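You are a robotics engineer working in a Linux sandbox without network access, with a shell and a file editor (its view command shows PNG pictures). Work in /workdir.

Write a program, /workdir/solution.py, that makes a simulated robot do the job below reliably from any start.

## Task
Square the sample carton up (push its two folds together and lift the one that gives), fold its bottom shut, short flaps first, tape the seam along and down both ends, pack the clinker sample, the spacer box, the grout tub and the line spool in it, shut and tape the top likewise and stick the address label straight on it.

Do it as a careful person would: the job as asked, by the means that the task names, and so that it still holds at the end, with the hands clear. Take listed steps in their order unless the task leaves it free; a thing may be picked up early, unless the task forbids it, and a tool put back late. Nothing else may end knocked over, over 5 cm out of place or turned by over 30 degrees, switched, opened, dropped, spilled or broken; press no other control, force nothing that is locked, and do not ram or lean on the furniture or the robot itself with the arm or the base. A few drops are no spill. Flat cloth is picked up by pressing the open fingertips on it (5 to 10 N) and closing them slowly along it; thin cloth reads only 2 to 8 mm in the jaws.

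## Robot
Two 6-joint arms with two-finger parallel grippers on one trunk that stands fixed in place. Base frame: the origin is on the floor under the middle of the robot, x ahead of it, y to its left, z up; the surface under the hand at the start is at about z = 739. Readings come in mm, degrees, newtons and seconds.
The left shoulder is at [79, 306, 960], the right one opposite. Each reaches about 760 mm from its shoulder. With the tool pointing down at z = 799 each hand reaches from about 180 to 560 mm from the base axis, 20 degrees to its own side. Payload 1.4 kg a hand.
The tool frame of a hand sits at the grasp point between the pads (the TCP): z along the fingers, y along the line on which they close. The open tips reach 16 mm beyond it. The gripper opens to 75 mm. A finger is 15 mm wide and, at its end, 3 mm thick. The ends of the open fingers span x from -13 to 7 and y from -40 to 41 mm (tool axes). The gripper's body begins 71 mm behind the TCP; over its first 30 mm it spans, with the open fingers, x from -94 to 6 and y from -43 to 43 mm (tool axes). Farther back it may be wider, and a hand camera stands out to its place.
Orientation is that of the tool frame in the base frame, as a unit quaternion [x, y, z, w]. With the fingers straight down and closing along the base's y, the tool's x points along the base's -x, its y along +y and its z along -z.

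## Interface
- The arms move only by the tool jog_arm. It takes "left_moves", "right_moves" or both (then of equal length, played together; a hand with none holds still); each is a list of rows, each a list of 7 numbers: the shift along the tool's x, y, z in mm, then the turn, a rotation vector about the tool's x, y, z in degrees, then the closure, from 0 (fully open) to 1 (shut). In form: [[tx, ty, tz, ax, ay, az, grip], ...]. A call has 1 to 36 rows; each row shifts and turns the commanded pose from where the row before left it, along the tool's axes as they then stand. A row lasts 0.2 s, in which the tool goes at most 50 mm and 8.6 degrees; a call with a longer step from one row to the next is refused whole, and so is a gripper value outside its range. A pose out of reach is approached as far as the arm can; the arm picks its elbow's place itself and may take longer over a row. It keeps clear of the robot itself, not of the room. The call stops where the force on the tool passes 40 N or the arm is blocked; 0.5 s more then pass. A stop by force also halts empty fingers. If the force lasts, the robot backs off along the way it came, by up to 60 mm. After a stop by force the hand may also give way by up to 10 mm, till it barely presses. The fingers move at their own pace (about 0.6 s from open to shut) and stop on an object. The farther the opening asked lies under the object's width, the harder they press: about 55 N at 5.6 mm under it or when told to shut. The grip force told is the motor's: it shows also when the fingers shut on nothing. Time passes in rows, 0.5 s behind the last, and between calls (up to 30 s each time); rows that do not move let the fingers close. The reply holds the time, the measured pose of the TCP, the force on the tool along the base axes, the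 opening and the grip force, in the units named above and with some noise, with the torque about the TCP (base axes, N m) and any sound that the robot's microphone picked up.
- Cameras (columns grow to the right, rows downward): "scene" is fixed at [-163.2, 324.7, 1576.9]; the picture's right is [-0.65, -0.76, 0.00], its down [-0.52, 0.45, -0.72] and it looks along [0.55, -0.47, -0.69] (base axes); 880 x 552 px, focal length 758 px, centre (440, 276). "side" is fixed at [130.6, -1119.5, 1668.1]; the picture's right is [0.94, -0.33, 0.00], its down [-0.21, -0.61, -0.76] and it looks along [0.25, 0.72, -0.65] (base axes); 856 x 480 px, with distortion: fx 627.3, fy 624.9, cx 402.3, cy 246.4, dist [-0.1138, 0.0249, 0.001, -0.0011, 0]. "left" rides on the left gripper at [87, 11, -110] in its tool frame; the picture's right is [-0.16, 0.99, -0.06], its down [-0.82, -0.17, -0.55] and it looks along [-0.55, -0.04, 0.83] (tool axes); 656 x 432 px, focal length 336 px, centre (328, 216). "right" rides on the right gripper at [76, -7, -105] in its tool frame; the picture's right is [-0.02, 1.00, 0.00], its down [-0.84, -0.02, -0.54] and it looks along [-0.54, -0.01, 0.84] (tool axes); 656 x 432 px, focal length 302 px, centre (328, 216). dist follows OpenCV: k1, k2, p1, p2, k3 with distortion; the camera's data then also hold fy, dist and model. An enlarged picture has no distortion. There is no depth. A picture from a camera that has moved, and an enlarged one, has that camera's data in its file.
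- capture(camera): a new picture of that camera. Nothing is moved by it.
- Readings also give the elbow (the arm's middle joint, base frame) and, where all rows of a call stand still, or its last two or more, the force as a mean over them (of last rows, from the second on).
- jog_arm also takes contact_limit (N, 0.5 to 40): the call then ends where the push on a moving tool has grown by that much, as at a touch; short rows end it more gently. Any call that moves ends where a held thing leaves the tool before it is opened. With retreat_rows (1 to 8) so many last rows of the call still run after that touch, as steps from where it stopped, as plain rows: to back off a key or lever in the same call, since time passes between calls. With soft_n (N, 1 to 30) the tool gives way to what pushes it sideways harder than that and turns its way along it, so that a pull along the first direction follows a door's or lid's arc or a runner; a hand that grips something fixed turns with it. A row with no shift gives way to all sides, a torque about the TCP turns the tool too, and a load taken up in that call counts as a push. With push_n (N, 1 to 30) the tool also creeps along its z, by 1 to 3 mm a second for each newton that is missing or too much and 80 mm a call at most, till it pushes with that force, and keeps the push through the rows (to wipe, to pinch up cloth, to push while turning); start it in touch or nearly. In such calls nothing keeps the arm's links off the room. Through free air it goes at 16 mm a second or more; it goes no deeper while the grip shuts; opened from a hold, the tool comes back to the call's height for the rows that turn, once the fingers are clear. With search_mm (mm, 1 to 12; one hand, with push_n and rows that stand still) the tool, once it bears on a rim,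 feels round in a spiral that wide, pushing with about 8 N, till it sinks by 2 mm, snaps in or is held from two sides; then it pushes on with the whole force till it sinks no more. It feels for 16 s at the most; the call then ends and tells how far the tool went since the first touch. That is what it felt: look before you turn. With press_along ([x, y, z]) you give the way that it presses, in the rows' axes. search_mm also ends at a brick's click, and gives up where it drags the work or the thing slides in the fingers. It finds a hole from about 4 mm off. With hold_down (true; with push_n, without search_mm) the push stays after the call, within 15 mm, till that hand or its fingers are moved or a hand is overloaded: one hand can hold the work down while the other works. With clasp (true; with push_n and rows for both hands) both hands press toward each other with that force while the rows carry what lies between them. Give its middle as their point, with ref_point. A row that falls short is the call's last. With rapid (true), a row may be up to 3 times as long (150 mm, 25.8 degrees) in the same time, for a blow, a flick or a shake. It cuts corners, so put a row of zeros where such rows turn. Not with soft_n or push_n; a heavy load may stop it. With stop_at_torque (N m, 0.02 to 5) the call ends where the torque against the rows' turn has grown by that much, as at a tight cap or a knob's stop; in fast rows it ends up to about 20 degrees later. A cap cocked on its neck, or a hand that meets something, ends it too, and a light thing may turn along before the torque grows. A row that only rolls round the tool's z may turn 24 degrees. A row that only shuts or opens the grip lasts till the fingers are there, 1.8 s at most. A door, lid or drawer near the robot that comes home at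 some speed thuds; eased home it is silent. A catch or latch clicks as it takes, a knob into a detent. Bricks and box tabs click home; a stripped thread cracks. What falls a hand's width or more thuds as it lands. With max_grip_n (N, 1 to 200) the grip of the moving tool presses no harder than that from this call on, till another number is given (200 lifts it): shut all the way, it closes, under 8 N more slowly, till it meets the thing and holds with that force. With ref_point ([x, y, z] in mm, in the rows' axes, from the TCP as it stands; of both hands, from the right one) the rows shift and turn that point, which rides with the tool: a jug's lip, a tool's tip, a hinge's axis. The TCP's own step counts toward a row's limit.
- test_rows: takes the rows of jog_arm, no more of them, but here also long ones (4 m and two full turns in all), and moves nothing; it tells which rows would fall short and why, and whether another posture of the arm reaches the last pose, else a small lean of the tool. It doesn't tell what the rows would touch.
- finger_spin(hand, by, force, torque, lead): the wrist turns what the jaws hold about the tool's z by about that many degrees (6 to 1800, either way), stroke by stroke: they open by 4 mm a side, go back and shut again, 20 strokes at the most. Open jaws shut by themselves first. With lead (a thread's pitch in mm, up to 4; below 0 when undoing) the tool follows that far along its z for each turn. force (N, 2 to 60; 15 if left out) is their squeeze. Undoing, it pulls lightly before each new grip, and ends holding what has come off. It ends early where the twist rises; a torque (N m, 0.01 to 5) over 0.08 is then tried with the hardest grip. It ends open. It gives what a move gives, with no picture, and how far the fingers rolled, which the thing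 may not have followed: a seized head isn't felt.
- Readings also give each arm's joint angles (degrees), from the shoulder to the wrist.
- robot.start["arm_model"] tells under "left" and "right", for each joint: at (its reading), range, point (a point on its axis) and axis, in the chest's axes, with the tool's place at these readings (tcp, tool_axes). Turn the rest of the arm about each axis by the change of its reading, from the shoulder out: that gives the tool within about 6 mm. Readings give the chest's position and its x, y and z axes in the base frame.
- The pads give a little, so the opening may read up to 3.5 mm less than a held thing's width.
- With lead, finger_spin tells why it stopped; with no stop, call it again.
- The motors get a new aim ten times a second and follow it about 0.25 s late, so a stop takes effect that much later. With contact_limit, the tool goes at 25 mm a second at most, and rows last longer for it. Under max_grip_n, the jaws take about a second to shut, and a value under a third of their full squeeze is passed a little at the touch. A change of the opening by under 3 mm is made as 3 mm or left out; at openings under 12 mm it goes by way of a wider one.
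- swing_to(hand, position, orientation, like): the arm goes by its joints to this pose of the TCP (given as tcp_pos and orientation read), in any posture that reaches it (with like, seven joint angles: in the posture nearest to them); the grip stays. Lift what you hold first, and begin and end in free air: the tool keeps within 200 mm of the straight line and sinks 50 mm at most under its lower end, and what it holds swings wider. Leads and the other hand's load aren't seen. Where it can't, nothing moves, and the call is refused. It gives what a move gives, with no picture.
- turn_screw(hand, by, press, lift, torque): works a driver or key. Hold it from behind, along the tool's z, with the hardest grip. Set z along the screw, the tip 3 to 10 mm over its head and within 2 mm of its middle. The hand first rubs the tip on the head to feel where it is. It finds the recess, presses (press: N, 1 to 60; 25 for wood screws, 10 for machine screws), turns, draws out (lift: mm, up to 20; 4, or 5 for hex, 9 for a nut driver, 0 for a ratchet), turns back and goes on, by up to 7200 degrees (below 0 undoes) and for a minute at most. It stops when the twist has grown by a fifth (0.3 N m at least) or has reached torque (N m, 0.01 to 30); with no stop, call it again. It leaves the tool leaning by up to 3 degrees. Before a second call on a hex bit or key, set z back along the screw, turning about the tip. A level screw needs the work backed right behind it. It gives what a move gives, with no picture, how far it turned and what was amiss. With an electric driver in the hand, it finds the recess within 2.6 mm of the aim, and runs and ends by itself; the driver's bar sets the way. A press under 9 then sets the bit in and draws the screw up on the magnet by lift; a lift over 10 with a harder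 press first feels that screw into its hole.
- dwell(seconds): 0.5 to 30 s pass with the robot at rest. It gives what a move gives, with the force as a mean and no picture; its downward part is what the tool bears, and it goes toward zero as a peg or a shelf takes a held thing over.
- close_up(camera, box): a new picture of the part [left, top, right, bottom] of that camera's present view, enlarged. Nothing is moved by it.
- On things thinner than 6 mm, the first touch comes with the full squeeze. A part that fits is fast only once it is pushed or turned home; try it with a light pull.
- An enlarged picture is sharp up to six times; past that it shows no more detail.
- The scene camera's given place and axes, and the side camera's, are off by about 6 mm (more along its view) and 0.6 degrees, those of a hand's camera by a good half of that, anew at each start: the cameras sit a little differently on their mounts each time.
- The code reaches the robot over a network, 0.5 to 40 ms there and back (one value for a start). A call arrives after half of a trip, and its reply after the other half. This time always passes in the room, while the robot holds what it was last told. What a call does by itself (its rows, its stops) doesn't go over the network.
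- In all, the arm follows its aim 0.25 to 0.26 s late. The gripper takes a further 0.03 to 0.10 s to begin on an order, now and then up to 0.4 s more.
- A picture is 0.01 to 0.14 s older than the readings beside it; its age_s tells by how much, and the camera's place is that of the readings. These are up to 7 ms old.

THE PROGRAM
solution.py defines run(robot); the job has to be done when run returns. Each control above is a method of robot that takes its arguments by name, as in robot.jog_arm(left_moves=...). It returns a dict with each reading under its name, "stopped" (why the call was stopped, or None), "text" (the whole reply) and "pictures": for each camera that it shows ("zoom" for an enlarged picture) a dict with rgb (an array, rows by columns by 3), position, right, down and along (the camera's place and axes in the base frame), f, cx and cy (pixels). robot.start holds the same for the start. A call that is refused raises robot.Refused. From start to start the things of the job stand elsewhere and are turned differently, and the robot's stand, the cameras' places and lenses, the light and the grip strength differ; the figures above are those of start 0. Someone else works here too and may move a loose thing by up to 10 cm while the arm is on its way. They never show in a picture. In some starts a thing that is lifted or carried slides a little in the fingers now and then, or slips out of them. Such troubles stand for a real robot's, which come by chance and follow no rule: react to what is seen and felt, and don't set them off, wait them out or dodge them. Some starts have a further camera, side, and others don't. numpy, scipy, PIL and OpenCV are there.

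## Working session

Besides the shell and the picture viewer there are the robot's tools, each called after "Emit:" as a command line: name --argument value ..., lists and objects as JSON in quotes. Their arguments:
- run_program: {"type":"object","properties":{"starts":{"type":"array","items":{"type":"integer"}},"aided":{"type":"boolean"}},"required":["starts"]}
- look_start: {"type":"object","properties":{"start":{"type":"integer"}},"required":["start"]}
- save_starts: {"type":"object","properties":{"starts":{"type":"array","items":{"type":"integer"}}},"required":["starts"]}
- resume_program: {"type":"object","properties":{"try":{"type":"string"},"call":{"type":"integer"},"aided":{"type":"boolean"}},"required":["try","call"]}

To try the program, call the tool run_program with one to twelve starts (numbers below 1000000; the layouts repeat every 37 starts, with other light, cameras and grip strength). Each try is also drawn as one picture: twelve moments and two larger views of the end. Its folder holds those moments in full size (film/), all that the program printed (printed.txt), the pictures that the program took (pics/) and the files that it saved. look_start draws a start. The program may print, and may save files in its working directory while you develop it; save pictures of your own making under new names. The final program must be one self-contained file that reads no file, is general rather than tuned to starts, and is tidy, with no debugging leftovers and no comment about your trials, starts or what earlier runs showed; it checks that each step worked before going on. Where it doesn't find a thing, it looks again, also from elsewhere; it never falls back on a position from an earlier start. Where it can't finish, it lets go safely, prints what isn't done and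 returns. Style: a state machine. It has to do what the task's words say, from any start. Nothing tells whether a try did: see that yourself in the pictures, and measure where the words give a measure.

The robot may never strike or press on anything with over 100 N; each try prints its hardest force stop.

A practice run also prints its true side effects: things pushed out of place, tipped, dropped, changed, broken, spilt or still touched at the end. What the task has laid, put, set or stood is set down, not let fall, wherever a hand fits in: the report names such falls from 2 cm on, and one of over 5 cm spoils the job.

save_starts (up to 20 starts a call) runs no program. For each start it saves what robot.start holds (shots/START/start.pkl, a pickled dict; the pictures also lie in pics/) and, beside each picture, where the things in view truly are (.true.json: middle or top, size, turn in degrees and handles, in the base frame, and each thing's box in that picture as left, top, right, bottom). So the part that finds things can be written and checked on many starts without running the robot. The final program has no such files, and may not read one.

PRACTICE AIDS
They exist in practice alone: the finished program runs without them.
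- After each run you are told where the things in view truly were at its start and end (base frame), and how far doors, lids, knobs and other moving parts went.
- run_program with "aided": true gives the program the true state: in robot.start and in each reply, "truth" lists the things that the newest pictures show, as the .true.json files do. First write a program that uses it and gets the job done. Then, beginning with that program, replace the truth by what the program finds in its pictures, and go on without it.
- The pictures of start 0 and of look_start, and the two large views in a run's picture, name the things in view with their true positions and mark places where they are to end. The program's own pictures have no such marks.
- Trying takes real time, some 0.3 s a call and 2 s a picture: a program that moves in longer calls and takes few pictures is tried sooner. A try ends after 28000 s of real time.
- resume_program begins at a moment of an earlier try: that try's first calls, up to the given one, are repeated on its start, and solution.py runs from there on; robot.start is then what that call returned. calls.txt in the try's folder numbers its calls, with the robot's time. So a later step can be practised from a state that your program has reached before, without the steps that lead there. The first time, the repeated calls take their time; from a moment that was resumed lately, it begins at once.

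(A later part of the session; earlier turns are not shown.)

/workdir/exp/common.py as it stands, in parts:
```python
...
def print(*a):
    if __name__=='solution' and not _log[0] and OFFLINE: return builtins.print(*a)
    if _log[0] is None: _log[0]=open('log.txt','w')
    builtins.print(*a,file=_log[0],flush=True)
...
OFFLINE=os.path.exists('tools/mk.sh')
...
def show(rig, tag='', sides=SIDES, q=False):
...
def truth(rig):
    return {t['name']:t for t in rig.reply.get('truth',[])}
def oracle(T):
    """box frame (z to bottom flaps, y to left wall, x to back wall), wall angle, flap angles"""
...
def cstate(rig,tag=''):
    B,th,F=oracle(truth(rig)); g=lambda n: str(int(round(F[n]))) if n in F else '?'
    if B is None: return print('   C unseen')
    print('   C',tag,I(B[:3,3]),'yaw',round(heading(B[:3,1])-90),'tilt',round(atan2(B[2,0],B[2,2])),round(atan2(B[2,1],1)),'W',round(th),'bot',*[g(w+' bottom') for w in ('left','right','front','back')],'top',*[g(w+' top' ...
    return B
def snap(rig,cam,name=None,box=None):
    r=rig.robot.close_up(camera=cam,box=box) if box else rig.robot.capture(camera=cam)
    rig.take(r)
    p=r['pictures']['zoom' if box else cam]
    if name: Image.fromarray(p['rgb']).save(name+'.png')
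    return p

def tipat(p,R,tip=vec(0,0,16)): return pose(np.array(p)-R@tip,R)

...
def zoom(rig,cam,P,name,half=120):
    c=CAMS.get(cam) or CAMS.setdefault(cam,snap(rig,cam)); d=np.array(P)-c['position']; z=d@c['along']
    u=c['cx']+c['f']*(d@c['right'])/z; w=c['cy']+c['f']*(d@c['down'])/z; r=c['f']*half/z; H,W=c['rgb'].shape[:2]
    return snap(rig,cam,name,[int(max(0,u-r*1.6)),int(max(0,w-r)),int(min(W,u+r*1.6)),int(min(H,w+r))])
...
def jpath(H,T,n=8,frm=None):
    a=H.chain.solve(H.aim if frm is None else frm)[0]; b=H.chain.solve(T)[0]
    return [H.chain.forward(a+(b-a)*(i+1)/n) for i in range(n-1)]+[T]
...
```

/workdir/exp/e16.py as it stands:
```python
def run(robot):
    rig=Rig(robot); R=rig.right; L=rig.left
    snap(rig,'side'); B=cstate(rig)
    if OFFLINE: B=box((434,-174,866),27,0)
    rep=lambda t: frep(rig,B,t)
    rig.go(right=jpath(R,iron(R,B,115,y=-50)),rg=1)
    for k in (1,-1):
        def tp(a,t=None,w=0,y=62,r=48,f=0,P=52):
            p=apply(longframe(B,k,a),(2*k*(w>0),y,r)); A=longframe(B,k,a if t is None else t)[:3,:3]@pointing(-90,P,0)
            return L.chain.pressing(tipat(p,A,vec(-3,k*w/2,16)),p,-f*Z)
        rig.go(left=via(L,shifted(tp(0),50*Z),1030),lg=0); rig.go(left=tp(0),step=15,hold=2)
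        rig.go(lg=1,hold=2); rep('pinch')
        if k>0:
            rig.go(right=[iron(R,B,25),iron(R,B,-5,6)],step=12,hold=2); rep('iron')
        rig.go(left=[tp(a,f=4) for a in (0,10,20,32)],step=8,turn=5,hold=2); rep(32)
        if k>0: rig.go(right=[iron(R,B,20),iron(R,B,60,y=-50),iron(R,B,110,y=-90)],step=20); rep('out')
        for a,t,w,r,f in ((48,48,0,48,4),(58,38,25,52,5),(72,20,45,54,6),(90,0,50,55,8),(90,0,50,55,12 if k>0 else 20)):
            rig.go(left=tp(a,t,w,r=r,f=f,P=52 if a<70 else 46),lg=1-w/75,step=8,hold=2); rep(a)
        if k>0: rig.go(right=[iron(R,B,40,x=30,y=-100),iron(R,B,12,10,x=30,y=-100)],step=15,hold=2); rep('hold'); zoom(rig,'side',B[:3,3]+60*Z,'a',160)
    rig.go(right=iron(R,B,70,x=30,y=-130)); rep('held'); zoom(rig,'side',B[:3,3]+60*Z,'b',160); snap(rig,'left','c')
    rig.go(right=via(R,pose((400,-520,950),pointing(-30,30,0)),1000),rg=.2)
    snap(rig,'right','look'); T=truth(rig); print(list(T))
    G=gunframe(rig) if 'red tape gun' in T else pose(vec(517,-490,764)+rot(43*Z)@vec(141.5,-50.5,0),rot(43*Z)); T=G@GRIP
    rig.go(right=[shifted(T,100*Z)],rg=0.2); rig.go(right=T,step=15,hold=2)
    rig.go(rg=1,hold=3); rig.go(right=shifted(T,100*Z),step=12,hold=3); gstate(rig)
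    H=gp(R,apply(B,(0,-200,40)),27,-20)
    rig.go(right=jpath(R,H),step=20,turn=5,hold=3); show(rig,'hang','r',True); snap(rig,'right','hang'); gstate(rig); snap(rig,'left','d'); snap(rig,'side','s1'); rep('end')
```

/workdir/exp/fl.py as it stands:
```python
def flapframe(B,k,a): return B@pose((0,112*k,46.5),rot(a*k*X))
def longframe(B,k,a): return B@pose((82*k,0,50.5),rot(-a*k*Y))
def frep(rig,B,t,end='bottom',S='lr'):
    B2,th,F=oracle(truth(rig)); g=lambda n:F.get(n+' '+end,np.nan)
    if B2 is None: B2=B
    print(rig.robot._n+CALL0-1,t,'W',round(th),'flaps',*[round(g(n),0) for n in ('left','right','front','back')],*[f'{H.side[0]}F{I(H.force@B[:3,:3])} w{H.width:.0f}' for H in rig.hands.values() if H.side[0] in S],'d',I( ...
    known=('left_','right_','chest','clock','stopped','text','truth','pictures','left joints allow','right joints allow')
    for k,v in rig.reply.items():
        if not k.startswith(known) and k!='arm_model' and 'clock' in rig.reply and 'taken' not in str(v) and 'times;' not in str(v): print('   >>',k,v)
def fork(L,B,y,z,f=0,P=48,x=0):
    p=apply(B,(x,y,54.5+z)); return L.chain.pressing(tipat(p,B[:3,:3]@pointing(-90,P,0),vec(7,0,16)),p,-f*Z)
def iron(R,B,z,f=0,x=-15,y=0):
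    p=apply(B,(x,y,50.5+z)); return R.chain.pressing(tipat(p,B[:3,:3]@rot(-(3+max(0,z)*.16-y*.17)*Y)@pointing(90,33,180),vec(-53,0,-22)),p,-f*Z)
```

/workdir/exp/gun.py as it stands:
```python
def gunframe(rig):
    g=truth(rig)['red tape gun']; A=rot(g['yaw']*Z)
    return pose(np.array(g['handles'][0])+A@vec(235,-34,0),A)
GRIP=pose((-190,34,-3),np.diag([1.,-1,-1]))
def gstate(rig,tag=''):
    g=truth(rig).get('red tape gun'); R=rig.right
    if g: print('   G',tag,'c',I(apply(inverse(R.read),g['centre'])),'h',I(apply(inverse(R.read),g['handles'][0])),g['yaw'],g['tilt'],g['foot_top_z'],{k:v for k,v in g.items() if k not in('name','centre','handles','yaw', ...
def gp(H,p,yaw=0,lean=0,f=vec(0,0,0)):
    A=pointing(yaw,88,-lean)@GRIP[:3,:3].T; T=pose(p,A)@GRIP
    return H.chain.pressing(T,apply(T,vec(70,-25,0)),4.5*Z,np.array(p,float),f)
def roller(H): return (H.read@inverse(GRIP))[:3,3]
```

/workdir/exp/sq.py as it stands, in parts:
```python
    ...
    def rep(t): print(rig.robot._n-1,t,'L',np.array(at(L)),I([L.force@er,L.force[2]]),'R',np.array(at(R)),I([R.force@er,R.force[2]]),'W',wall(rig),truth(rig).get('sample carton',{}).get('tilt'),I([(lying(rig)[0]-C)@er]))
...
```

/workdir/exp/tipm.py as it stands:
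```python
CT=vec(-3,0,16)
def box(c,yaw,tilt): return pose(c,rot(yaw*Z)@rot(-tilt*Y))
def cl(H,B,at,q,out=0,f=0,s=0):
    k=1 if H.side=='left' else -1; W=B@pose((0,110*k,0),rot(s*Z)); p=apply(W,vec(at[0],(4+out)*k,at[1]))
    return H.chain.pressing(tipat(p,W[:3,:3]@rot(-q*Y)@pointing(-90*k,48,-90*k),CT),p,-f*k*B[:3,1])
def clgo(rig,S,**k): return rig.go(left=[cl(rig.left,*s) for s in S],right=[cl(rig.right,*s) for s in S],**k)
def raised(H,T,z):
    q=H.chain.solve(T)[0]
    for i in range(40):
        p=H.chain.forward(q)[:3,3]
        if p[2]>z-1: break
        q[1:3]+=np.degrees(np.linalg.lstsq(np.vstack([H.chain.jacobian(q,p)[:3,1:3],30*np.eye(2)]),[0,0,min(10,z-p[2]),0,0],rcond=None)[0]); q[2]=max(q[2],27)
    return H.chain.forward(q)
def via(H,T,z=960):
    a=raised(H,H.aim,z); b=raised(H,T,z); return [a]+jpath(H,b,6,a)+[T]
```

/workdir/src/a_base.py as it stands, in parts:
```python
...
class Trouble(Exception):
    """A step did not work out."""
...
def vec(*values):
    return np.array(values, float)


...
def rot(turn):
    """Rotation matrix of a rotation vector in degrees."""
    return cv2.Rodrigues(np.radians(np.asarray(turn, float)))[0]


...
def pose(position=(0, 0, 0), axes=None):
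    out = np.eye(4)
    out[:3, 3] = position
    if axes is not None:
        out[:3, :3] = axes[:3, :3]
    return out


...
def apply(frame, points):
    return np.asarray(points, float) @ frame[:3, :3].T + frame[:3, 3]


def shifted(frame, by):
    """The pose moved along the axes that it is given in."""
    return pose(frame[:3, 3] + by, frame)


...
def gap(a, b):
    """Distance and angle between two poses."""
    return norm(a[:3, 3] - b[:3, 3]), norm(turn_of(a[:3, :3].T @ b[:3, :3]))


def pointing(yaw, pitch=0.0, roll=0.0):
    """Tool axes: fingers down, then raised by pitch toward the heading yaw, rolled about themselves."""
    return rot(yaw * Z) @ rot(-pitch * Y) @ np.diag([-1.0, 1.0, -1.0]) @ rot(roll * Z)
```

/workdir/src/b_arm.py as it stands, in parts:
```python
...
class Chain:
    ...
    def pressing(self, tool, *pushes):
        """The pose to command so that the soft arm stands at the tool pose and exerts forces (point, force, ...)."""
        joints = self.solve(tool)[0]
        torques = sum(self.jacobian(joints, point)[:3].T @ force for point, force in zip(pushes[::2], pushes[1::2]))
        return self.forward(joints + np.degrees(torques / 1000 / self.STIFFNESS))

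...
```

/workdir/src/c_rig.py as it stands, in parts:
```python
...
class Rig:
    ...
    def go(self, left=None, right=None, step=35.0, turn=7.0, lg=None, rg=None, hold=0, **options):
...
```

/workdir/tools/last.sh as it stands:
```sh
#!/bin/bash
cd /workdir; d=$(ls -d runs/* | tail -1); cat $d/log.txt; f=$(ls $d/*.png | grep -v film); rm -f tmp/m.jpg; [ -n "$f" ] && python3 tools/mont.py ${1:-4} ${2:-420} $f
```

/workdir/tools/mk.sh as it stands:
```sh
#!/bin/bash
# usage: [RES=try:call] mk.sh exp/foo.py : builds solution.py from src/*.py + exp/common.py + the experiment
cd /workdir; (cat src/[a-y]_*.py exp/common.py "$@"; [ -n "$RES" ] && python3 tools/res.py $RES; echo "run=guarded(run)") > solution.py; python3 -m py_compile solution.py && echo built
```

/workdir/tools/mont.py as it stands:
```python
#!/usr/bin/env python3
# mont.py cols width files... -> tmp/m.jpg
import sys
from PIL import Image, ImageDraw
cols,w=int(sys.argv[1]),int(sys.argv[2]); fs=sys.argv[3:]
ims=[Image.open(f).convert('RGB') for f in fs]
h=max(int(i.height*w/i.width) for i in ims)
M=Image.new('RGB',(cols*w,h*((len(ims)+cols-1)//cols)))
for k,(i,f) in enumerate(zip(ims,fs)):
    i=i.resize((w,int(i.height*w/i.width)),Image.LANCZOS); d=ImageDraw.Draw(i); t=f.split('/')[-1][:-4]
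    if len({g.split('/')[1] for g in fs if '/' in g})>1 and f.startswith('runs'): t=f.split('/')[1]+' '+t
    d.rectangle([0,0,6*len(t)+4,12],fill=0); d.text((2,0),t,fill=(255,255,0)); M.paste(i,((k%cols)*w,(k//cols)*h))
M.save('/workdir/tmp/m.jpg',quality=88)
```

Emit:
resume_program --try "032_start4" --call 154 --aided true

```text
start 4: the program ran to its end; ended at 293 s after 69 calls; force stops 0; side effects: parcel gun is still touched; sample carton left bottom is still touched; sample carton right bottom is still touched; picture: runs/036_start4/film.png
truly, at the start (base frame, mm): sample carton middle [358.0, -124.0, 737.0], turned -82.0 degrees; clinker sample middle [323.0, 127.0, 747.0], turned -91.0 degrees; sample carton inside top [314.0, -130.0, 818.0], turned -82.0 degrees; spacer box middle [471.0, 233.0, 753.0], turned 93.0 degrees; grout tub middle [590.0, 248.0, 753.0], turned -60.0 degrees; line spool middle [436.0, 146.0, 752.0], turned -93.0 degrees; address label middle [537.0, 104.0, 810.0], turned -95.0 degrees; sample carton left bottom flap middle [268.0, -107.0, 743.0], turned to 0.0 degrees (shut 90.0, open 0.0); sample carton left wall middle [354.0, -94.0, 743.0], turned to 2.0 degrees (shut 90.0, open 0.0); sample carton front bottom flap middle [268.0, -137.0, 737.0], turned to 0.0 degrees (shut 90.0, open 0.0); sample carton left top flap middle [441.0, -82.0, 743.0], turned to 0.0 degrees (shut 90.0, open 0.0); sample carton front top flap middle [449.0, -112.0, 737.0], turned to 0.0 degrees (shut 90.0, open 0.0); sample carton back bottom flap middle [290.0, -295.0, 746.0], turned to 0.0 degrees (shut 90.0, open 0.0); sample carton back wall middle [380.0, -283.0, 746.0], turned to 178.0 degrees (shut 90.0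, open 0.0); sample carton right bottom flap middle [298.0, -325.0, 739.0], turned to -0.0 degrees (shut 90.0, open 0.0); sample carton right wall middle [385.0, -313.0, 739.0], turned to 2.0 degrees (shut 90.0, open 0.0)
truly, at the end (base frame, mm): sample carton middle [309.0, -82.0, 866.0], turned -64.0 degrees; clinker sample middle [323.0, 127.0, 747.0], turned -91.0 degrees; spacer box middle [471.0, 233.0, 753.0], turned 93.0 degrees; grout tub middle [590.0, 248.0, 753.0], turned -60.0 degrees; line spool middle [428.0, 117.0, 761.0], turned -54.0 degrees; address label middle [537.0, 105.0, 810.0], turned -96.0 degrees; sample carton front top flap middle [310.0, -81.0, 775.0], turned to 1.3 degrees (shut 90.0, open 0.0); red tape gun middle [574.0, -439.0, 1020.0], turned 122.0 degrees; sample carton left bottom flap middle [346.0, 28.0, 884.0], turned to 135.7 degrees (shut 90.0, open 0.0); sample carton left top flap middle [334.0, 54.0, 779.0], turned to 0.2 degrees (shut 90.0, open 0.0); sample carton left wall middle [334.0, 54.0, 866.0], turned to 89.3 degrees (shut 90.0, open 0.0); sample carton back top flap middle [457.0, -11.0, 775.0], turned to -0.0 degrees (shut 90.0, open 0.0); sample carton back wall middle [457.0, -11.0, 866.0], turned to 90.7 degrees (shut 90.0, open 0.0); sample carton right bottom flap middle [414.0, -111.0, 917.0], turned to 84.9 degrees (shut 90.0, open 0.0); sample carton right top flap middle [432.0, -147.0, 779.0], turned to 0.3 degrees (shut 90.0, open 0.0); sample carton front bottom flap middle [308.0, -82.0, 958.0], turned to -1.4 degrees (shut 90.0, open 0.0)
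truly, parts that move: sample carton left bottom flap turns from 90 (shut) to 0 (open) degrees: 0 at the start, 0 to 140.8 on the way, 135.7 at the end; sample carton left wall turns from 90 (shut) to 0 (open) degrees: 2 at the start, 2 to 91.3 on the way, 89.3 at the end; sample carton front bottom flap turns from 90 (shut) to 0 (open) degrees: 0 at the start, -2.6 to 0.5 on the way, -1.4 at the end; sample carton left top flap turns from 90 (shut) to 0 (open) degrees: 0 at the start, 0 to 0.2 on the way, 0.2 at the end; sample carton front top flap turns from 90 (shut) to 0 (open) degrees: 0 at the start, -0.4 to 1.4 on the way, 1.3 at the end; sample carton back bottom flap turns from 90 (shut) to 0 (open) degrees: 0 at the start, 0 to 47.9 on the way, 20.1 at the end; sample carton back wall turns from 90 (shut) to 0 (open) degrees: 178 at the start, 88.7 to 178 on the way, 90.7 at the end; sample carton right bottom flap turns from 90 (shut) to 0 (open) degrees: -0 at the start, -0 to 105 on the way, 84.9 at the end
```

```bash
cd /workdir && tools/last.sh 4 420 | cut -c1-200
```

```text
   C  (434 -174 866) yaw 27 tilt 0 0 W 88 bot 73 73 0 1 top ? ? 1 ?
163 pinch W 88 flaps 73.0 73.0 0.0 2.0 lF(0 1 0) w3 rF(0 0 0) w0 d (1 0 0) (0 0 0)
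165 iron W 88 flaps 107.0 94.0 0.0 2.0 lF(0 0 0) w3 rF(0 0 3) w0 d (1 0 0) (0 0 0)
167 32 W 88 flaps 109.0 96.0 0.0 30.0 lF(3 -1 5) w3 rF(-3 -1 2) w0 d (8 0 0) (0 0 2)
   >> the right forearm leant on something, up to 4 N 
169 out W 88 flaps 82.0 88.0 0.0 31.0 lF(1 1 3) w3 rF(-3 2 -1) w0 d (6 0 0) (0 0 1)
171 48 W 88 flaps 85.0 89.0 -0.0 48.0 lF(1 -1 4) w3 rF(0 0 -1) w0 d (3 1 0) (0 0 1)
173 58 W 88 flaps 84.0 89.0 -0.0 43.0 lF(1 1 5) w25 rF(0 0 -1) w0 d (0 1 0) (0 0 1)
175 72 W 88 flaps 88.0 88.0 -0.0 29.0 lF(2 2 5) w45 rF(0 1 -1) w0 d (-21 -1 0) (0 0 3)
177 90 W 88 flaps 93.0 87.0 -0.0 21.0 lF(1 1 8) w51 rF(0 0 0) w0 d (-39 -1 0) (0 0 2)
179 90 W 88 flaps 93.0 87.0 -0.0 21.0 lF(2 0 12) w51 rF(0 0 0) w0 d (-39 -1 0) (0 0 2)
181 hold W 88 flaps 93.0 86.0 -0.0 19.0 lF(3 0 10) w51 rF(-4 0 12) w0 d (-31 -4 0) (0 0 5)
189 pinch W 88 flaps 77.0 105.0 -1.0 21.0 lF(0 1 0) w0 rF(0 1 3) w0 d (-33 12 0) (0 0 11)
191 32 W 88 flaps 76.0 105.0 -1.0 21.0 lF(0 1 1) w0 rF(0 0 2) w0 d (-32 11 0) (0 0 11)
193 48 W 88 flaps 76.0 105.0 -1.0 21.0 lF(-2 4 6) w0 rF(-1 0 4) w0 d (-20 6 0) (0 0 8)
195 58 W 88 flaps 90.0 104.0 -1.0 20.0 lF(-2 1 3) w25 rF(0 1 2) w0 d (2 6 0) (0 0 0)
197 72 W 91 flaps 115.0 104.0 -1.0 20.0 lF(-1 2 2) w44 rF(0 0 3) w0 d (18 6 0) (0 0 -7)
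199 90 W 91 flaps 129.0 104.0 -2.0 20.0 lF(1 -4 3) w50 rF(0 1 3) w0 d (16 7 0) (0 0 -7)
201 90 W 91 flaps 141.0 104.0 -2.0 20.0 lF(1 -4 14) w49 rF(0 0 3) w0 d (14 9 0) (0 0 -6)
203 held W 89 flaps 136.0 85.0 -1.0 20.0 lF(-1 0 1) w50 rF(0 0 -1) w0 d (11 137 0) (0 0 -1)
['sample carton', 'clinker sample', 'spacer box', 'grout tub', 'line spool', 'address label', 'sample carton front top flap', 'sample carton left bottom flap', 'sample carton left top flap', 'sample c
   G  c (50 -15 2) h (-44 0 2) 41.0 3 [799.0, 873.0] {}
#220 hang R(578 -439 1073) e(1 -3 -33) a(3 5 -1) F(2 -1 -4) w22 q(-31 24 98 -28 33 17)
   G  c (50 -17 -2) h (-43 -4 0) 122.0 87 [853.0, 1186.0] {}
223 end W 89 flaps 136.0 85.0 -1.0 nan lF(0 -1 1) w50 rF(1 -2 -4) w22 d (11 137 0) (0 0 0)
```

View /workdir/tmp/m.jpg

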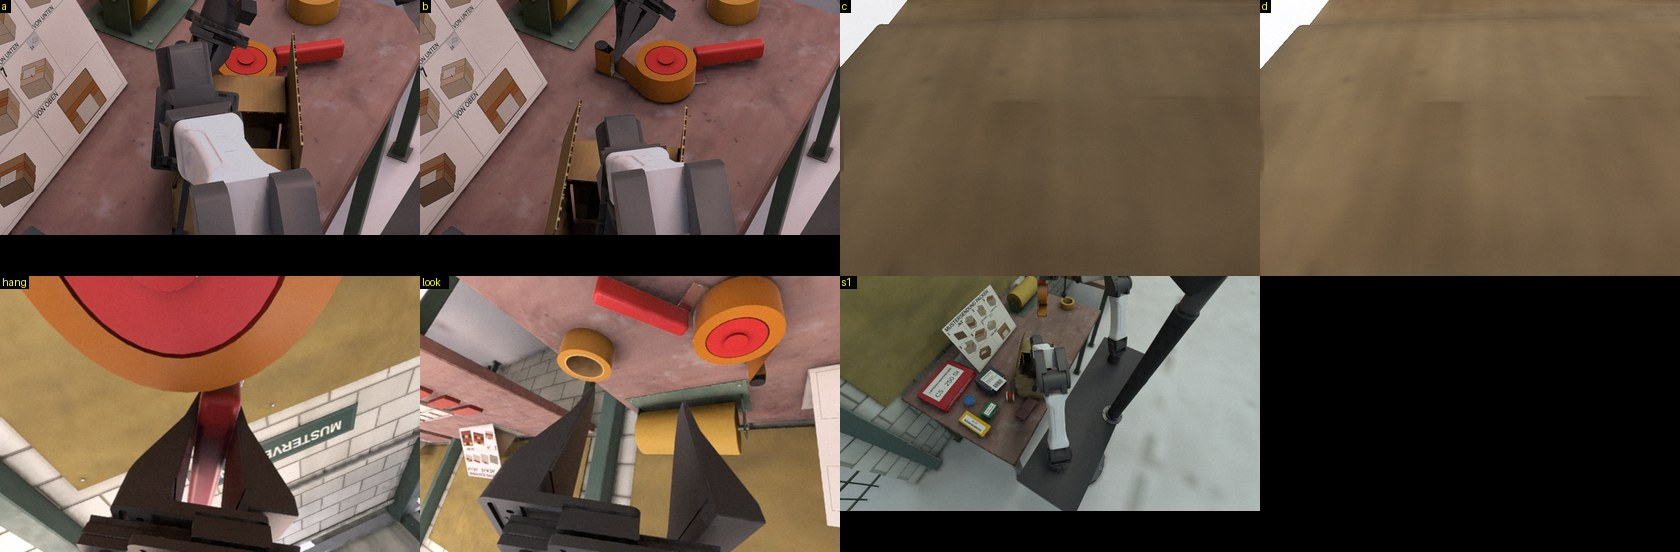

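```bash
cd /workdir && sed -i 's/def iron(R,B,z,f=0,x=-15,y=0)/def iron(R,B,z,f=0,x=-8,y=0)/; s/rot(-(3+max(0,z)\*.16-y\*.17)\*Y)/rot(-max(14,3+max(0,z)*.16-y*.17)*Y)/' exp/fl.py; python3 - <<'E'
s=open('exp/e16.py').read()
s=s.replace("((48,48,0,48,4),(58,38,25,52,5),(72,20,45,54,6),(90,0,50,55,8),(90,0,50,55,12 if k>0 else 20))","((50,48,0,48,11),(60,40,25,49,12),(75,20,45,50,12),(90,0,55,51,13 if k>0 else 20))")
s=s.replace("step=8,hold=2); rep(a)\n","step=8,hold=2); rep(a)\n        if not OFFLINE and oracle(truth(rig))[2].get(('back' if k>0 else 'front')+' bottom',90)<80: raise Trouble('open')\n")
s=s.replace("; print(list(T))","")
open('exp/e16.py','w').write(s)
E
RES=32:154 tools/mk.sh exp/sq.py exp/tipm.py exp/gun.py exp/fl.py exp/e16.py && python3 tools/dry.py 32:154 2>&1 | grep -v flap | tail -5
```

```text
built
dry ok
```

Emit:
resume_program --try "032_start4" --call 154 --aided true

```text
start 4: the program ran to its end; ended at 243 s after 23 calls; force stops 0; side effects: sample carton left bottom is still touched; sample carton back bottom is still touched; picture: runs/037_start4/film.png
truly, at the start (base frame, mm): sample carton middle [358.0, -124.0, 737.0], turned -82.0 degrees; clinker sample middle [323.0, 127.0, 747.0], turned -91.0 degrees; sample carton inside top [314.0, -130.0, 818.0], turned -82.0 degrees; spacer box middle [471.0, 233.0, 753.0], turned 93.0 degrees; grout tub middle [590.0, 248.0, 753.0], turned -60.0 degrees; line spool middle [436.0, 146.0, 752.0], turned -93.0 degrees; address label middle [537.0, 104.0, 810.0], turned -95.0 degrees; sample carton left bottom flap middle [268.0, -107.0, 743.0], turned to 0.0 degrees (shut 90.0, open 0.0); sample carton left wall middle [354.0, -94.0, 743.0], turned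 to 2.0 degrees (shut 90.0, open 0.0); sample carton front bottom flap middle [268.0, -137.0, 737.0], turned to 0.0 degrees (shut 90.0, open 0.0); sample carton left top flap middle [441.0, -82.0, 743.0], turned to 0.0 degrees (shut 90.0, open 0.0); sample carton front top flap middle [449.0, -112.0, 737.0], turned to 0.0 degrees (shut 90.0, open 0.0); sample carton back bottom flap middle [290.0, -295.0, 746.0], turned to 0.0 degrees (shut 90.0, open 0.0); sample carton back wall middle [380.0, -283.0, 746.0], turned to 178.0 degrees (shut 90.0, open 0.0); sample carton right bottom flap middle [298.0, -325.0, 739.0], turned to -0.0 degrees (shut 90.0, open 0.0); sample carton right wall middle [385.0, -313.0, 739.0], turned to 2.0 degrees (shut 90.0, open 0.0)
truly, at the end (base frame, mm): sample carton middle [331.0, -216.0, 866.0], turned -63.0 degrees; clinker sample middle [323.0, 127.0, 747.0], turned -91.0 degrees; sample carton inside top [404.0, -179.0, 911.0], turned -63.0 degrees; spacer box middle [471.0, 233.0, 753.0], turned 93.0 degrees; grout tub middle [590.0, 248.0, 753.0], turned -60.0 degrees; line spool middle [428.0, 117.0, 761.0], turned -54.0 degrees; address label middle [537.0, 105.0, 810.0], turned -96.0 degrees; sample carton left bottom flap middle [372.0, -119.0, 910.0], turned to 94.5 degrees (shut 90.0, open 0.0); sample carton back bottom flap middle [471.0, -152.0, 956.0], turned to 13.1 degrees (shut 90.0, open 0.0); sample carton left wall middle [355.0, -82.0, 866.0], turned to 87.9 degrees (shut 90.0, open 0.0); sample carton back wall middle [479.0, -147.0, 866.0], turned to 92.1 degrees (shut 90.0, open 0.0); sample carton right bottom flap middle [438.0, -245.0, 915.0], turned to 87.4 degrees (shut 90.0, open 0.0); sample carton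 front bottom flap middle [330.0, -216.0, 958.0], turned to -0.7 degrees (shut 90.0, open 0.0); sample carton left top flap middle [355.0, -82.0, 779.0], turned to 0.2 degrees (shut 90.0, open 0.0); sample carton back top flap middle [482.0, -146.0, 775.0], turned to -5.1 degrees (shut 90.0, open 0.0); sample carton right wall middle [456.0, -282.0, 866.0], turned to 87.9 degrees (shut 90.0, open 0.0)
truly, parts that move: sample carton left bottom flap turns from 90 (shut) to 0 (open) degrees: 0 at the start, 0 to 106.8 on the way, 94.5 at the end; sample carton left wall turns from 90 (shut) to 0 (open) degrees: 2 at the start, 2 to 88.1 on the way, 87.9 at the end; sample carton front bottom flap turns from 90 (shut) to 0 (open) degrees: 0 at the start, -0.7 to 0.5 on the way, -0.7 at the end; sample carton left top flap turns from 90 (shut) to 0 (open) degrees: 0 at the start, 0 to 0.2 on the way, 0.2 at the end; sample carton front top flap turns from 90 (shut) to 0 (open) degrees: 0 at the start, 0 to 1 on the way, 1 at the end; sample carton back bottom flap turns from 90 (shut) to 0 (open) degrees: 0 at the start, 0 to 51.2 on the way, 13.1 at the end; sample carton back wall turns from 90 (shut) to 0 (open) degrees: 178 at the start, 91.9 to 178 on the way, 92.1 at the end; sample carton right bottom flap turns from 90 (shut) to 0 (open) degrees: -0 at the start, -0 to 97.3 on the way, 87.4 at the end
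```

```bash
cd /workdir && tools/last.sh 4 420 | cut -c1-200
```

```text
   C  (434 -174 866) yaw 27 tilt 0 0 W 88 bot 73 73 0 1 top ? ? 1 ?
163 pinch W 88 flaps 73.0 73.0 0.0 2.0 lF(0 1 0) w3 rF(0 1 0) w0 d (1 1 0) (0 0 -1)
165 iron W 88 flaps 106.0 97.0 0.0 2.0 lF(0 0 0) w3 rF(1 0 3) w0 d (1 0 0) (0 0 -1)
167 32 W 88 flaps 107.0 97.0 0.0 32.0 lF(0 1 5) w3 rF(0 0 3) w0 d (0 0 0) (0 0 -1)
169 out W 88 flaps 85.0 88.0 0.0 32.0 lF(0 1 6) w3 rF(-1 1 -2) w0 d (0 0 0) (0 0 -1)
171 50 W 88 flaps 85.0 89.0 0.0 49.0 lF(0 -1 11) w3 rF(0 0 -1) w0 d (-1 0 0) (0 0 -1)
173 60 W 88 flaps 85.0 89.0 -1.0 51.0 lF(2 -1 10) w26 rF(0 0 -1) w0 d (-5 0 0) (0 0 -1)
175 75 W 88 flaps 98.0 88.0 -1.0 34.0 lF(4 0 10) w44 rF(0 0 -1) w0 d (-18 4 0) (0 0 0)
177 90 W 88 flaps 94.0 87.0 -1.0 13.0 lF(1 3 13) w55 rF(0 1 -1) w0 d (-30 6 0) (0 0 0)
Traceback (most recent call last):
  File "solution.py", line 371, in run
    try: f(robot)
         ~^^^^^^^
  File "solution.py", line 478, in run
    if not OFFLINE and oracle(truth(rig))[2].get(('back' if k>0 else 'front')+' bottom',90)<80: raise Trouble('open')
                                                                                                ^^^^^^^^^^^^^^^^^^^^^
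<run_path>.Trouble: open
```

View /workdir/tmp/m.jpg

```text
The path /workdir/tmp/m.jpg does not exist. Please provide a valid path.
```

```bash
cd /workdir && python3 - <<'E'
s=open('exp/e16.py').read()
s=s.replace("((50,48,0,48,11),(60,40,25,49,12),(75,20,45,50,12),(90,0,55,51,13 if k>0 else 20))","((50,50,0,52,5),(68,68,0,52,9),(78,45,20,52,10),(88,20,42,52,11),(90,0,55,52,12 if k>0 else 20))")
s=s.replace("y=62,r=48,f=0,P=52","y=66,r=52,f=0,P=72").replace("P=52 if a<70 else 46","P=72 if a<80 else 62")
open('exp/e16.py','w').write(s)
E
RES=32:154 tools/mk.sh exp/sq.py exp/tipm.py exp/gun.py exp/fl.py exp/e16.py && python3 tools/dry.py 32:154 2>&1 | grep -v flap | tail -5
```

```text
built
dry ok
```

Emit:
resume_program --try "032_start4" --call 154 --aided true

```text
start 4: the program ran to its end; ended at 245 s after 25 calls; force stops 0; side effects: sample carton back is still touched; sample carton left bottom is still touched; sample carton back bottom is still touched; picture: runs/038_start4/film.png
truly, at the start (base frame, mm): sample carton middle [358.0, -124.0, 737.0], turned -82.0 degrees; clinker sample middle [323.0, 127.0, 747.0], turned -91.0 degrees; sample carton inside top [314.0, -130.0, 818.0], turned -82.0 degrees; spacer box middle [471.0, 233.0, 753.0], turned 93.0 degrees; grout tub middle [590.0, 248.0, 753.0], turned -60.0 degrees; line spool middle [436.0, 146.0, 752.0], turned -93.0 degrees; address label middle [537.0, 104.0, 810.0], turned -95.0 degrees; sample carton left bottom flap middle [268.0, -107.0, 743.0], turned to 0.0 degrees (shut 90.0, open 0.0); sample carton left wall middle [354.0, -94.0, 743.0], turned to 2.0 degrees (shut 90.0, open 0.0); sample carton front bottom flap middle [268.0, -137.0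, 737.0], turned to 0.0 degrees (shut 90.0, open 0.0); sample carton left top flap middle [441.0, -82.0, 743.0], turned to 0.0 degrees (shut 90.0, open 0.0); sample carton front top flap middle [449.0, -112.0, 737.0], turned to 0.0 degrees (shut 90.0, open 0.0); sample carton back bottom flap middle [290.0, -295.0, 746.0], turned to 0.0 degrees (shut 90.0, open 0.0); sample carton back wall middle [380.0, -283.0, 746.0], turned to 178.0 degrees (shut 90.0, open 0.0); sample carton right bottom flap middle [298.0, -325.0, 739.0], turned to -0.0 degrees (shut 90.0, open 0.0); sample carton right wall middle [385.0, -313.0, 739.0], turned to 2.0 degrees (shut 90.0, open 0.0)
truly, at the end (base frame, mm): sample carton middle [337.0, -221.0, 866.0], turned -61.0 degrees; clinker sample middle [323.0, 127.0, 747.0], turned -91.0 degrees; sample carton inside top [409.0, -182.0, 911.0], turned -61.0 degrees; spacer box middle [471.0, 233.0, 753.0], turned 93.0 degrees; grout tub middle [590.0, 248.0, 753.0], turned -60.0 degrees; line spool middle [428.0, 117.0, 761.0], turned -54.0 degrees; address label middle [537.0, 105.0, 810.0], turned -96.0 degrees; sample carton left bottom flap middle [375.0, -123.0, 910.0], turned to 94.7 degrees (shut 90.0, open 0.0); sample carton left wall middle [356.0, -86.0, 866.0], turned to 87.6 degrees (shut 90.0, open 0.0); sample carton back bottom flap middle [463.0, -159.0, 950.0], turned to 35.8 degrees (shut 90.0, open 0.0); sample carton back wall middle [484.0, -148.0, 866.0], turned to 92.4 degrees (shut 90.0, open 0.0); sample carton right bottom flap middle [446.0, -246.0, 914.0], turned to 88.5 degrees (shut 90.0, open 0.0); sample carton front bottom flap middle [337.0, -222.0, 958.0], turned to -1.4 degrees (shut 90.0, open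 0.0); sample carton left top flap middle [356.0, -87.0, 779.0], turned to 0.2 degrees (shut 90.0, open 0.0); sample carton back top flap middle [487.0, -146.0, 775.0], turned to -5.6 degrees (shut 90.0, open 0.0); sample carton right wall middle [465.0, -282.0, 866.0], turned to 87.6 degrees (shut 90.0, open 0.0)
truly, parts that move: sample carton left bottom flap turns from 90 (shut) to 0 (open) degrees: 0 at the start, 0 to 106.8 on the way, 94.7 at the end; sample carton left wall turns from 90 (shut) to 0 (open) degrees: 2 at the start, 2 to 88.1 on the way, 87.6 at the end; sample carton front bottom flap turns from 90 (shut) to 0 (open) degrees: 0 at the start, -1.5 to 0.5 on the way, -1.4 at the end; sample carton left top flap turns from 90 (shut) to 0 (open) degrees: 0 at the start, 0 to 0.2 on the way, 0.2 at the end; sample carton front top flap turns from 90 (shut) to 0 (open) degrees: 0 at the start, 0 to 1 on the way, 0.9 at the end; sample carton back bottom flap turns from 90 (shut) to 0 (open) degrees: 0 at the start, 0 to 70.4 on the way, 35.8 at the end; sample carton back wall turns from 90 (shut) to 0 (open) degrees: 178 at the start, 91.9 to 178 on the way, 92.4 at the end; sample carton right bottom flap turns from 90 (shut) to 0 (open) degrees: -0 at the start, -0 to 97.4 on the way, 88.5 at the end
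```

```bash
cd /workdir && tools/last.sh 4 420 | cut -c1-200
```

```text
   C  (434 -174 866) yaw 27 tilt 0 0 W 88 bot 73 73 0 1 top ? ? 1 ?
163 pinch W 88 flaps 73.0 73.0 0.0 2.0 lF(0 0 0) w3 rF(0 1 0) w0 d (1 0 0) (0 0 0)
165 iron W 88 flaps 106.0 97.0 0.0 2.0 lF(0 0 0) w3 rF(1 0 3) w0 d (1 0 0) (0 0 0)
167 32 W 88 flaps 107.0 97.0 0.0 32.0 lF(1 -1 3) w3 rF(0 0 3) w0 d (0 0 0) (0 0 0)
169 out W 88 flaps 82.0 88.0 0.0 32.0 lF(0 1 4) w3 rF(0 0 -1) w0 d (0 0 0) (0 0 0)
171 50 W 88 flaps 85.0 89.0 -0.0 50.0 lF(0 -1 5) w3 rF(0 0 -1) w0 d (0 0 0) (0 0 0)
173 68 W 88 flaps 88.0 89.0 -1.0 69.0 lF(-1 -1 8) w3 rF(0 0 -1) w0 d (1 1 0) (0 0 0)
175 78 W 88 flaps 91.0 89.0 -2.0 70.0 lF(0 1 10) w20 rF(0 0 -1) w0 d (-3 1 0) (0 0 0)
177 88 W 88 flaps 97.0 89.0 -1.0 54.0 lF(2 0 11) w42 rF(0 0 -1) w0 d (-11 0 0) (0 0 0)
179 90 W 88 flaps 95.0 88.0 -1.0 36.0 lF(2 1 12) w56 rF(0 0 0) w0 d (-26 2 0) (0 0 2)
Traceback (most recent call last):
  File "solution.py", line 371, in run
    try: f(robot)
         ~^^^^^^^
  File "solution.py", line 478, in run
    if not OFFLINE and oracle(truth(rig))[2].get(('back' if k>0 else 'front')+' bottom',90)<80: raise Trouble('open')
                                                                                                ^^^^^^^^^^^^^^^^^^^^^
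<run_path>.Trouble: open
```

View /workdir/tmp/m.jpg

```text
The path /workdir/tmp/m.jpg does not exist. Please provide a valid path.
```

```bash
cd /workdir
cat > exp/e16.py <<'E'
def run(robot):
    rig=Rig(robot); R=rig.right; L=rig.left
    snap(rig,'side'); B=cstate(rig)
    if OFFLINE: B=box((434,-174,866),27,0)
    rep=lambda t: frep(rig,B,t)
    rig.go(right=jpath(R,iron(R,B,115,y=-50)),rg=1)
    for k in (1,-1):
        def tp(a,y=76,r=53,f=0,P=72):
            F=longframe(B,k,a); p=apply(F,(0,y,r)); return L.chain.pressing(tipat(p,F[:3,:3]@pointing(-90,P,0),CT),p,-f*Z)
        rig.go(left=via(L,tp(0,135),1000),lg=0); rig.go(left=tp(0),step=15,hold=2)
        rig.go(lg=1,hold=2); rep('pinch')
        if k>0: rig.go(right=[iron(R,B,25),iron(R,B,-5,5)],step=12,hold=2)
        rig.go(left=[tp(a,f=4) for a in (0,10,20,32)],step=8,turn=5,hold=2)
        if k>0: rig.go(right=[iron(R,B,20),iron(R,B,60,y=-50),iron(R,B,110,y=-90)],step=20)
        rig.go(left=[tp(a,f=5) for a in (45,60,76)],step=8,turn=5,hold=12); rep(76)
        rig.go(left=[tp(a) for a in (60,46)],step=12,hold=1); rig.go(lg=.75); rig.go(left=tp(46,140),step=15); rep('free')
    zoom(rig,'side',B[:3,3]+60*Z,'a',160)
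    rig.go(left=[fork(L,B,130,75,P=80),fork(L,B,35,75,P=80)],lg=0); snap(rig,'left','a1'); snap(rig,'side')
    for z,f,P in ((40,3,80),(25,10,78),(10,15,72),(0,21,60)): rig.go(left=fork(L,B,35,z,f,P),step=8,hold=2); rep(z)
    if not OFFLINE and oracle(truth(rig))[2].get('front bottom',90)<75: raise Trouble('open')
    rig.go(lg=.3,hold=3); rep('narrow'); zoom(rig,'side',B[:3,3]+60*Z,'b',160); snap(rig,'left','c')
    rig.go(right=via(R,pose((400,-520,950),pointing(-30,30,0)),1000),rg=.2)
    G=pose(vec(460,-566,764)+rot(43*Z)@vec(235,-34,0),rot(43*Z)); T=G@GRIP
    rig.go(right=[shifted(T,100*Z)],rg=0.2); rig.go(right=T,step=15,hold=2)
    rig.go(rg=1,hold=3); rig.go(right=shifted(T,100*Z),step=12,hold=3)
    H=gp(R,apply(B,(0,-200,40)),27,-20)
    rig.go(right=jpath(R,H),step=20,turn=5,hold=3); show(rig,'hang','r',True); snap(rig,'right','hang'); gstate(rig); snap(rig,'left','d'); snap(rig,'side','s1'); rep('end')
E
RES=32:154 tools/mk.sh exp/sq.py exp/tipm.py exp/gun.py exp/fl.py exp/e16.py && python3 tools/dry.py 32:154 2>&1 | grep -v flap | tail -5
```

```text
built
dry ok
```

Emit:
resume_program --try "032_start4" --call 154 --aided true

```text
start 4: the program ran to its end; ended at 280 s after 53 calls; force stops 0; side effects: sample carton left bottom is still touched; sample carton front bottom is still touched; picture: runs/039_start4/film.png
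truly, at the start (base frame, mm): sample carton middle [358.0, -124.0, 737.0], turned -82.0 degrees; clinker sample middle [323.0, 127.0, 747.0], turned -91.0 degrees; sample carton inside top [314.0, -130.0, 818.0], turned -82.0 degrees; spacer box middle [471.0, 233.0, 753.0], turned 93.0 degrees; grout tub middle [590.0, 248.0, 753.0], turned -60.0 degrees; line spool middle [436.0, 146.0, 752.0], turned -93.0 degrees; address label middle [537.0, 104.0, 810.0], turned -95.0 degrees; sample carton left bottom flap middle [268.0, -107.0, 743.0], turned to 0.0 degrees (shut 90.0, open 0.0); sample carton left wall middle [354.0, -94.0, 743.0], turned to 2.0 degrees (shut 90.0, open 0.0); sample carton front bottom flap middle [268.0, -137.0, 737.0], turned to 0.0 degrees (shut 90.0, open 0.0); sample carton left top flap middle [441.0, -82.0, 743.0], turned to 0.0 degrees (shut 90.0, open 0.0); sample carton front top flap middle [449.0, -112.0, 737.0], turned to 0.0 degrees (shut 90.0, open 0.0); sample carton back bottom flap middle [290.0, -295.0, 746.0], turned to 0.0 degrees (shut 90.0, open 0.0); sample carton back wall middle [380.0, -283.0, 746.0], turned to 178.0 degrees (shut 90.0, open 0.0); sample carton right bottom flap middle [298.0, -325.0, 739.0], turned to -0.0 degrees (shut 90.0, open 0.0); sample carton right wall middle [385.0, -313.0, 739.0], turned to 2.0 degrees (shut 90.0, open 0.0)
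truly, at the end (base frame, mm): sample carton middle [409.0, -213.0, 866.0], turned -60.0 degrees; clinker sample middle [323.0, 127.0, 747.0], turned -91.0 degrees; sample carton inside top [480.0, -172.0, 910.0], turned -60.0 degrees; spacer box middle [471.0, 233.0, 753.0], turned 93.0 degrees; grout tub middle [590.0, 248.0, 753.0], turned -60.0 degrees; line spool middle [428.0, 117.0, 761.0], turned -54.0 degrees; address label middle [537.0, 105.0, 810.0], turned -96.0 degrees; sample carton left bottom flap middle [440.0, -100.0, 887.0], turned to 127.4 degrees (shut 90.0, open 0.0); sample carton left wall middle [422.0, -72.0, 865.0], turned to 92.3 degrees (shut 90.0, open 0.0); sample carton front bottom flap middle [432.0, -200.0, 949.0], turned to 38.5 degrees (shut 90.0, open 0.0); sample carton left top flap middle [422.0, -73.0, 778.0], turned to 0.2 degrees (shut 90.0, open 0.0); sample carton back bottom flap middle [524.0, -139.0, 945.0], turned to 44.0 degrees (shut 90.0, open 0.0); sample carton right bottom flap middle [513.0, -232.0, 913.0], turned to 88.6 degrees (shut 90.0, open 0.0); sample carton front top flap middle [407.0, -214.0, 775.0], turned to -2.4 degrees (shut 90.0, open 0.0); sample carton back wall middle [547.0, -126.0, 865.0], turned to 87.6 degrees (shut 90.0, open 0.0); sample carton back top flap middle [539.0, -131.0, 774.0], turned to 12.9 degrees (shut 90.0, open 0.0)
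truly, parts that move: sample carton left bottom flap turns from 90 (shut) to 0 (open) degrees: 0 at the start, 0 to 127.4 on the way, 127.4 at the end; sample carton left wall turns from 90 (shut) to 0 (open) degrees: 2 at the start, 2 to 92.3 on the way, 92.3 at the end; sample carton front bottom flap turns from 90 (shut) to 0 (open) degrees: 0 at the start, -1.7 to 73 on the way, 38.5 at the end; sample carton left top flap turns from 90 (shut) to 0 (open) degrees: 0 at the start, 0 to 0.2 on the way, 0.2 at the end; sample carton front top flap turns from 90 (shut) to 0 (open) degrees: 0 at the start, -2.4 to 2.5 on the way, -2.4 at the end; sample carton back bottom flap turns from 90 (shut) to 0 (open) degrees: 0 at the start, 0 to 78.3 on the way, 44 at the end; sample carton back wall turns from 90 (shut) to 0 (open) degrees: 178 at the start, 87.6 to 178 on the way, 87.6 at the end; sample carton right bottom flap turns from 90 (shut) to 0 (open) degrees: -0 at the start, -0 to 95.7 on the way, 88.6 at the end
```

```bash
cd /workdir && tools/last.sh 4 420 | cut -c1-200
```

```text
   C  (434 -174 866) yaw 27 tilt 0 0 W 88 bot 73 73 0 1 top ? ? 1 ?
163 pinch W 88 flaps 73.0 73.0 0.0 2.0 lF(0 1 0) w3 rF(0 0 0) w0 d (1 0 0) (0 0 -1)
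171 76 W 88 flaps 88.0 89.0 -0.0 76.0 lF(0 0 4) w3 rF(0 0 0) w0 d (1 0 0) (0 0 0)
177 free W 88 flaps 84.0 89.0 -0.0 41.0 lF(1 -1 -1) w19 rF(0 0 0) w0 d (2 0 0) (0 0 0)
183 pinch W 88 flaps 84.0 89.0 -2.0 40.0 lF(0 0 0) w3 rF(0 0 0) w0 d (1 -1 1) (0 0 0)
187 76 W 89 flaps 89.0 88.0 73.0 33.0 lF(0 0 5) w3 rF(0 0 0) w0 d (1 0 1) (-1 0 1)
193 free W 89 flaps 87.0 86.0 39.0 33.0 lF(0 -1 0) w18 rF(0 -1 0) w0 d (-1 0 0) (0 0 0)
201 40 W 90 flaps 87.0 87.0 39.0 51.0 lF(-1 1 3) w75 rF(0 0 0) w0 d (13 -3 0) (0 0 -2)
203 25 W 92 flaps 89.0 89.0 39.0 78.0 lF(-1 4 9) w75 rF(0 0 0) w0 d (24 5 0) (0 0 -8)
205 10 W 92 flaps 115.0 89.0 39.0 44.0 lF(-1 4 11) w75 rF(0 0 0) w0 d (32 0 0) (0 0 -8)
207 0 W 92 flaps 127.0 89.0 38.0 44.0 lF(-3 5 13) w75 rF(1 0 0) w0 d (42 -15 -1) (0 1 3)
Traceback (most recent call last):
  File "solution.py", line 371, in run
    try: f(robot)
         ~^^^^^^^
  File "solution.py", line 479, in run
    if not OFFLINE and oracle(truth(rig))[2].get('front bottom',90)<75: raise Trouble('open')
                                                                        ^^^^^^^^^^^^^^^^^^^^^
<run_path>.Trouble: open
```

View /workdir/tmp/m.jpg

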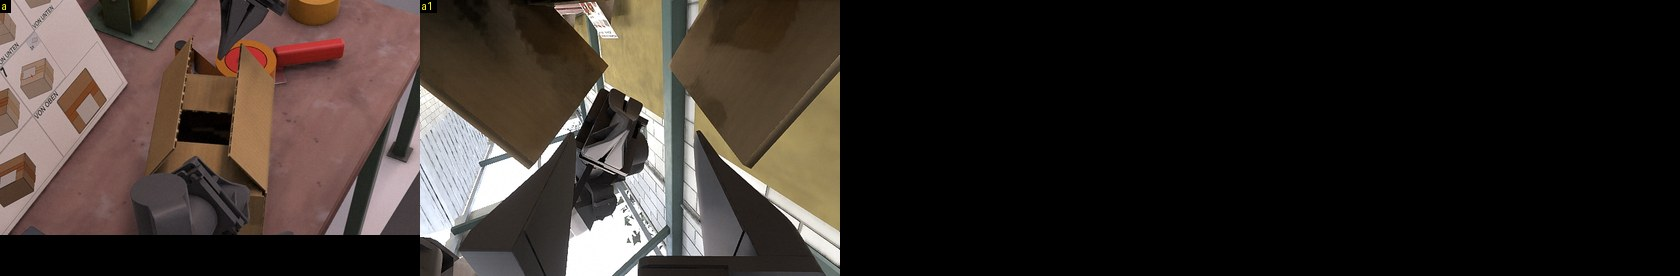

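```bash
cd /workdir
cat > exp/e17.py <<'E'
def run(robot):
    rig=Rig(robot); R=rig.right; L=rig.left
    snap(rig,'side'); B=cstate(rig)
    if OFFLINE: B=box((434,-174,866),27,0)
    rep=lambda t: frep(rig,B,t)
    def bar(z,f=0,y=100,P=93): p=apply(B,(0,y,54.5+z)); return L.chain.pressing(tipat(p,B[:3,:3]@pointing(-90,P,0),vec(7,0,-70)),p,-f*Z)
    rig.go(left=[fork(L,B,140,90,P=80),bar(90)],lg=0)
    for z,f in ((60,3),(50,10),(30,14),(0,17)): rig.go(left=bar(z,f),step=8,hold=2); rep(z)
    zoom(rig,'side',B[:3,3]+60*Z,'a',160)
    if not OFFLINE and oracle(truth(rig))[2].get('front bottom',90)<75: raise Trouble('open')
    rig.go(left=[bar(0,18,P=90),fork(L,B,14,0,20,P=86)],lg=.35,hold=2); rep('tips')
    rig.go(left=[fork(L,B,14,0,20,P=P) for P in (70,55,45)],step=10,hold=2); rep('steep'); zoom(rig,'side',B[:3,3]+60*Z,'b',160); snap(rig,'left','c')
    rig.go(right=via(R,pose((400,-520,950),pointing(-30,30,0)),1000),rg=.2)
    G=pose(vec(460,-566,764)+rot(43*Z)@vec(235,-34,0),rot(43*Z)); T=G@GRIP
    rig.go(right=[shifted(T,100*Z)],rg=0.2); rig.go(right=T,step=15,hold=2)
    rig.go(rg=1,hold=3); rig.go(right=shifted(T,100*Z),step=12,hold=3)
    H=gp(R,apply(B,(0,-200,40)),27,-20)
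    rig.go(right=jpath(R,H),step=20,turn=5,hold=3); show(rig,'hang','r',True); snap(rig,'right','hang'); gstate(rig); snap(rig,'left','d'); snap(rig,'side','s1'); rep('end')
E
RES=39:193 tools/mk.sh exp/sq.py exp/tipm.py exp/gun.py exp/fl.py exp/e17.py && python3 tools/dry.py 39:193 2>&1 | grep -v flap | tail -5
```

```text
built
dry ok
```

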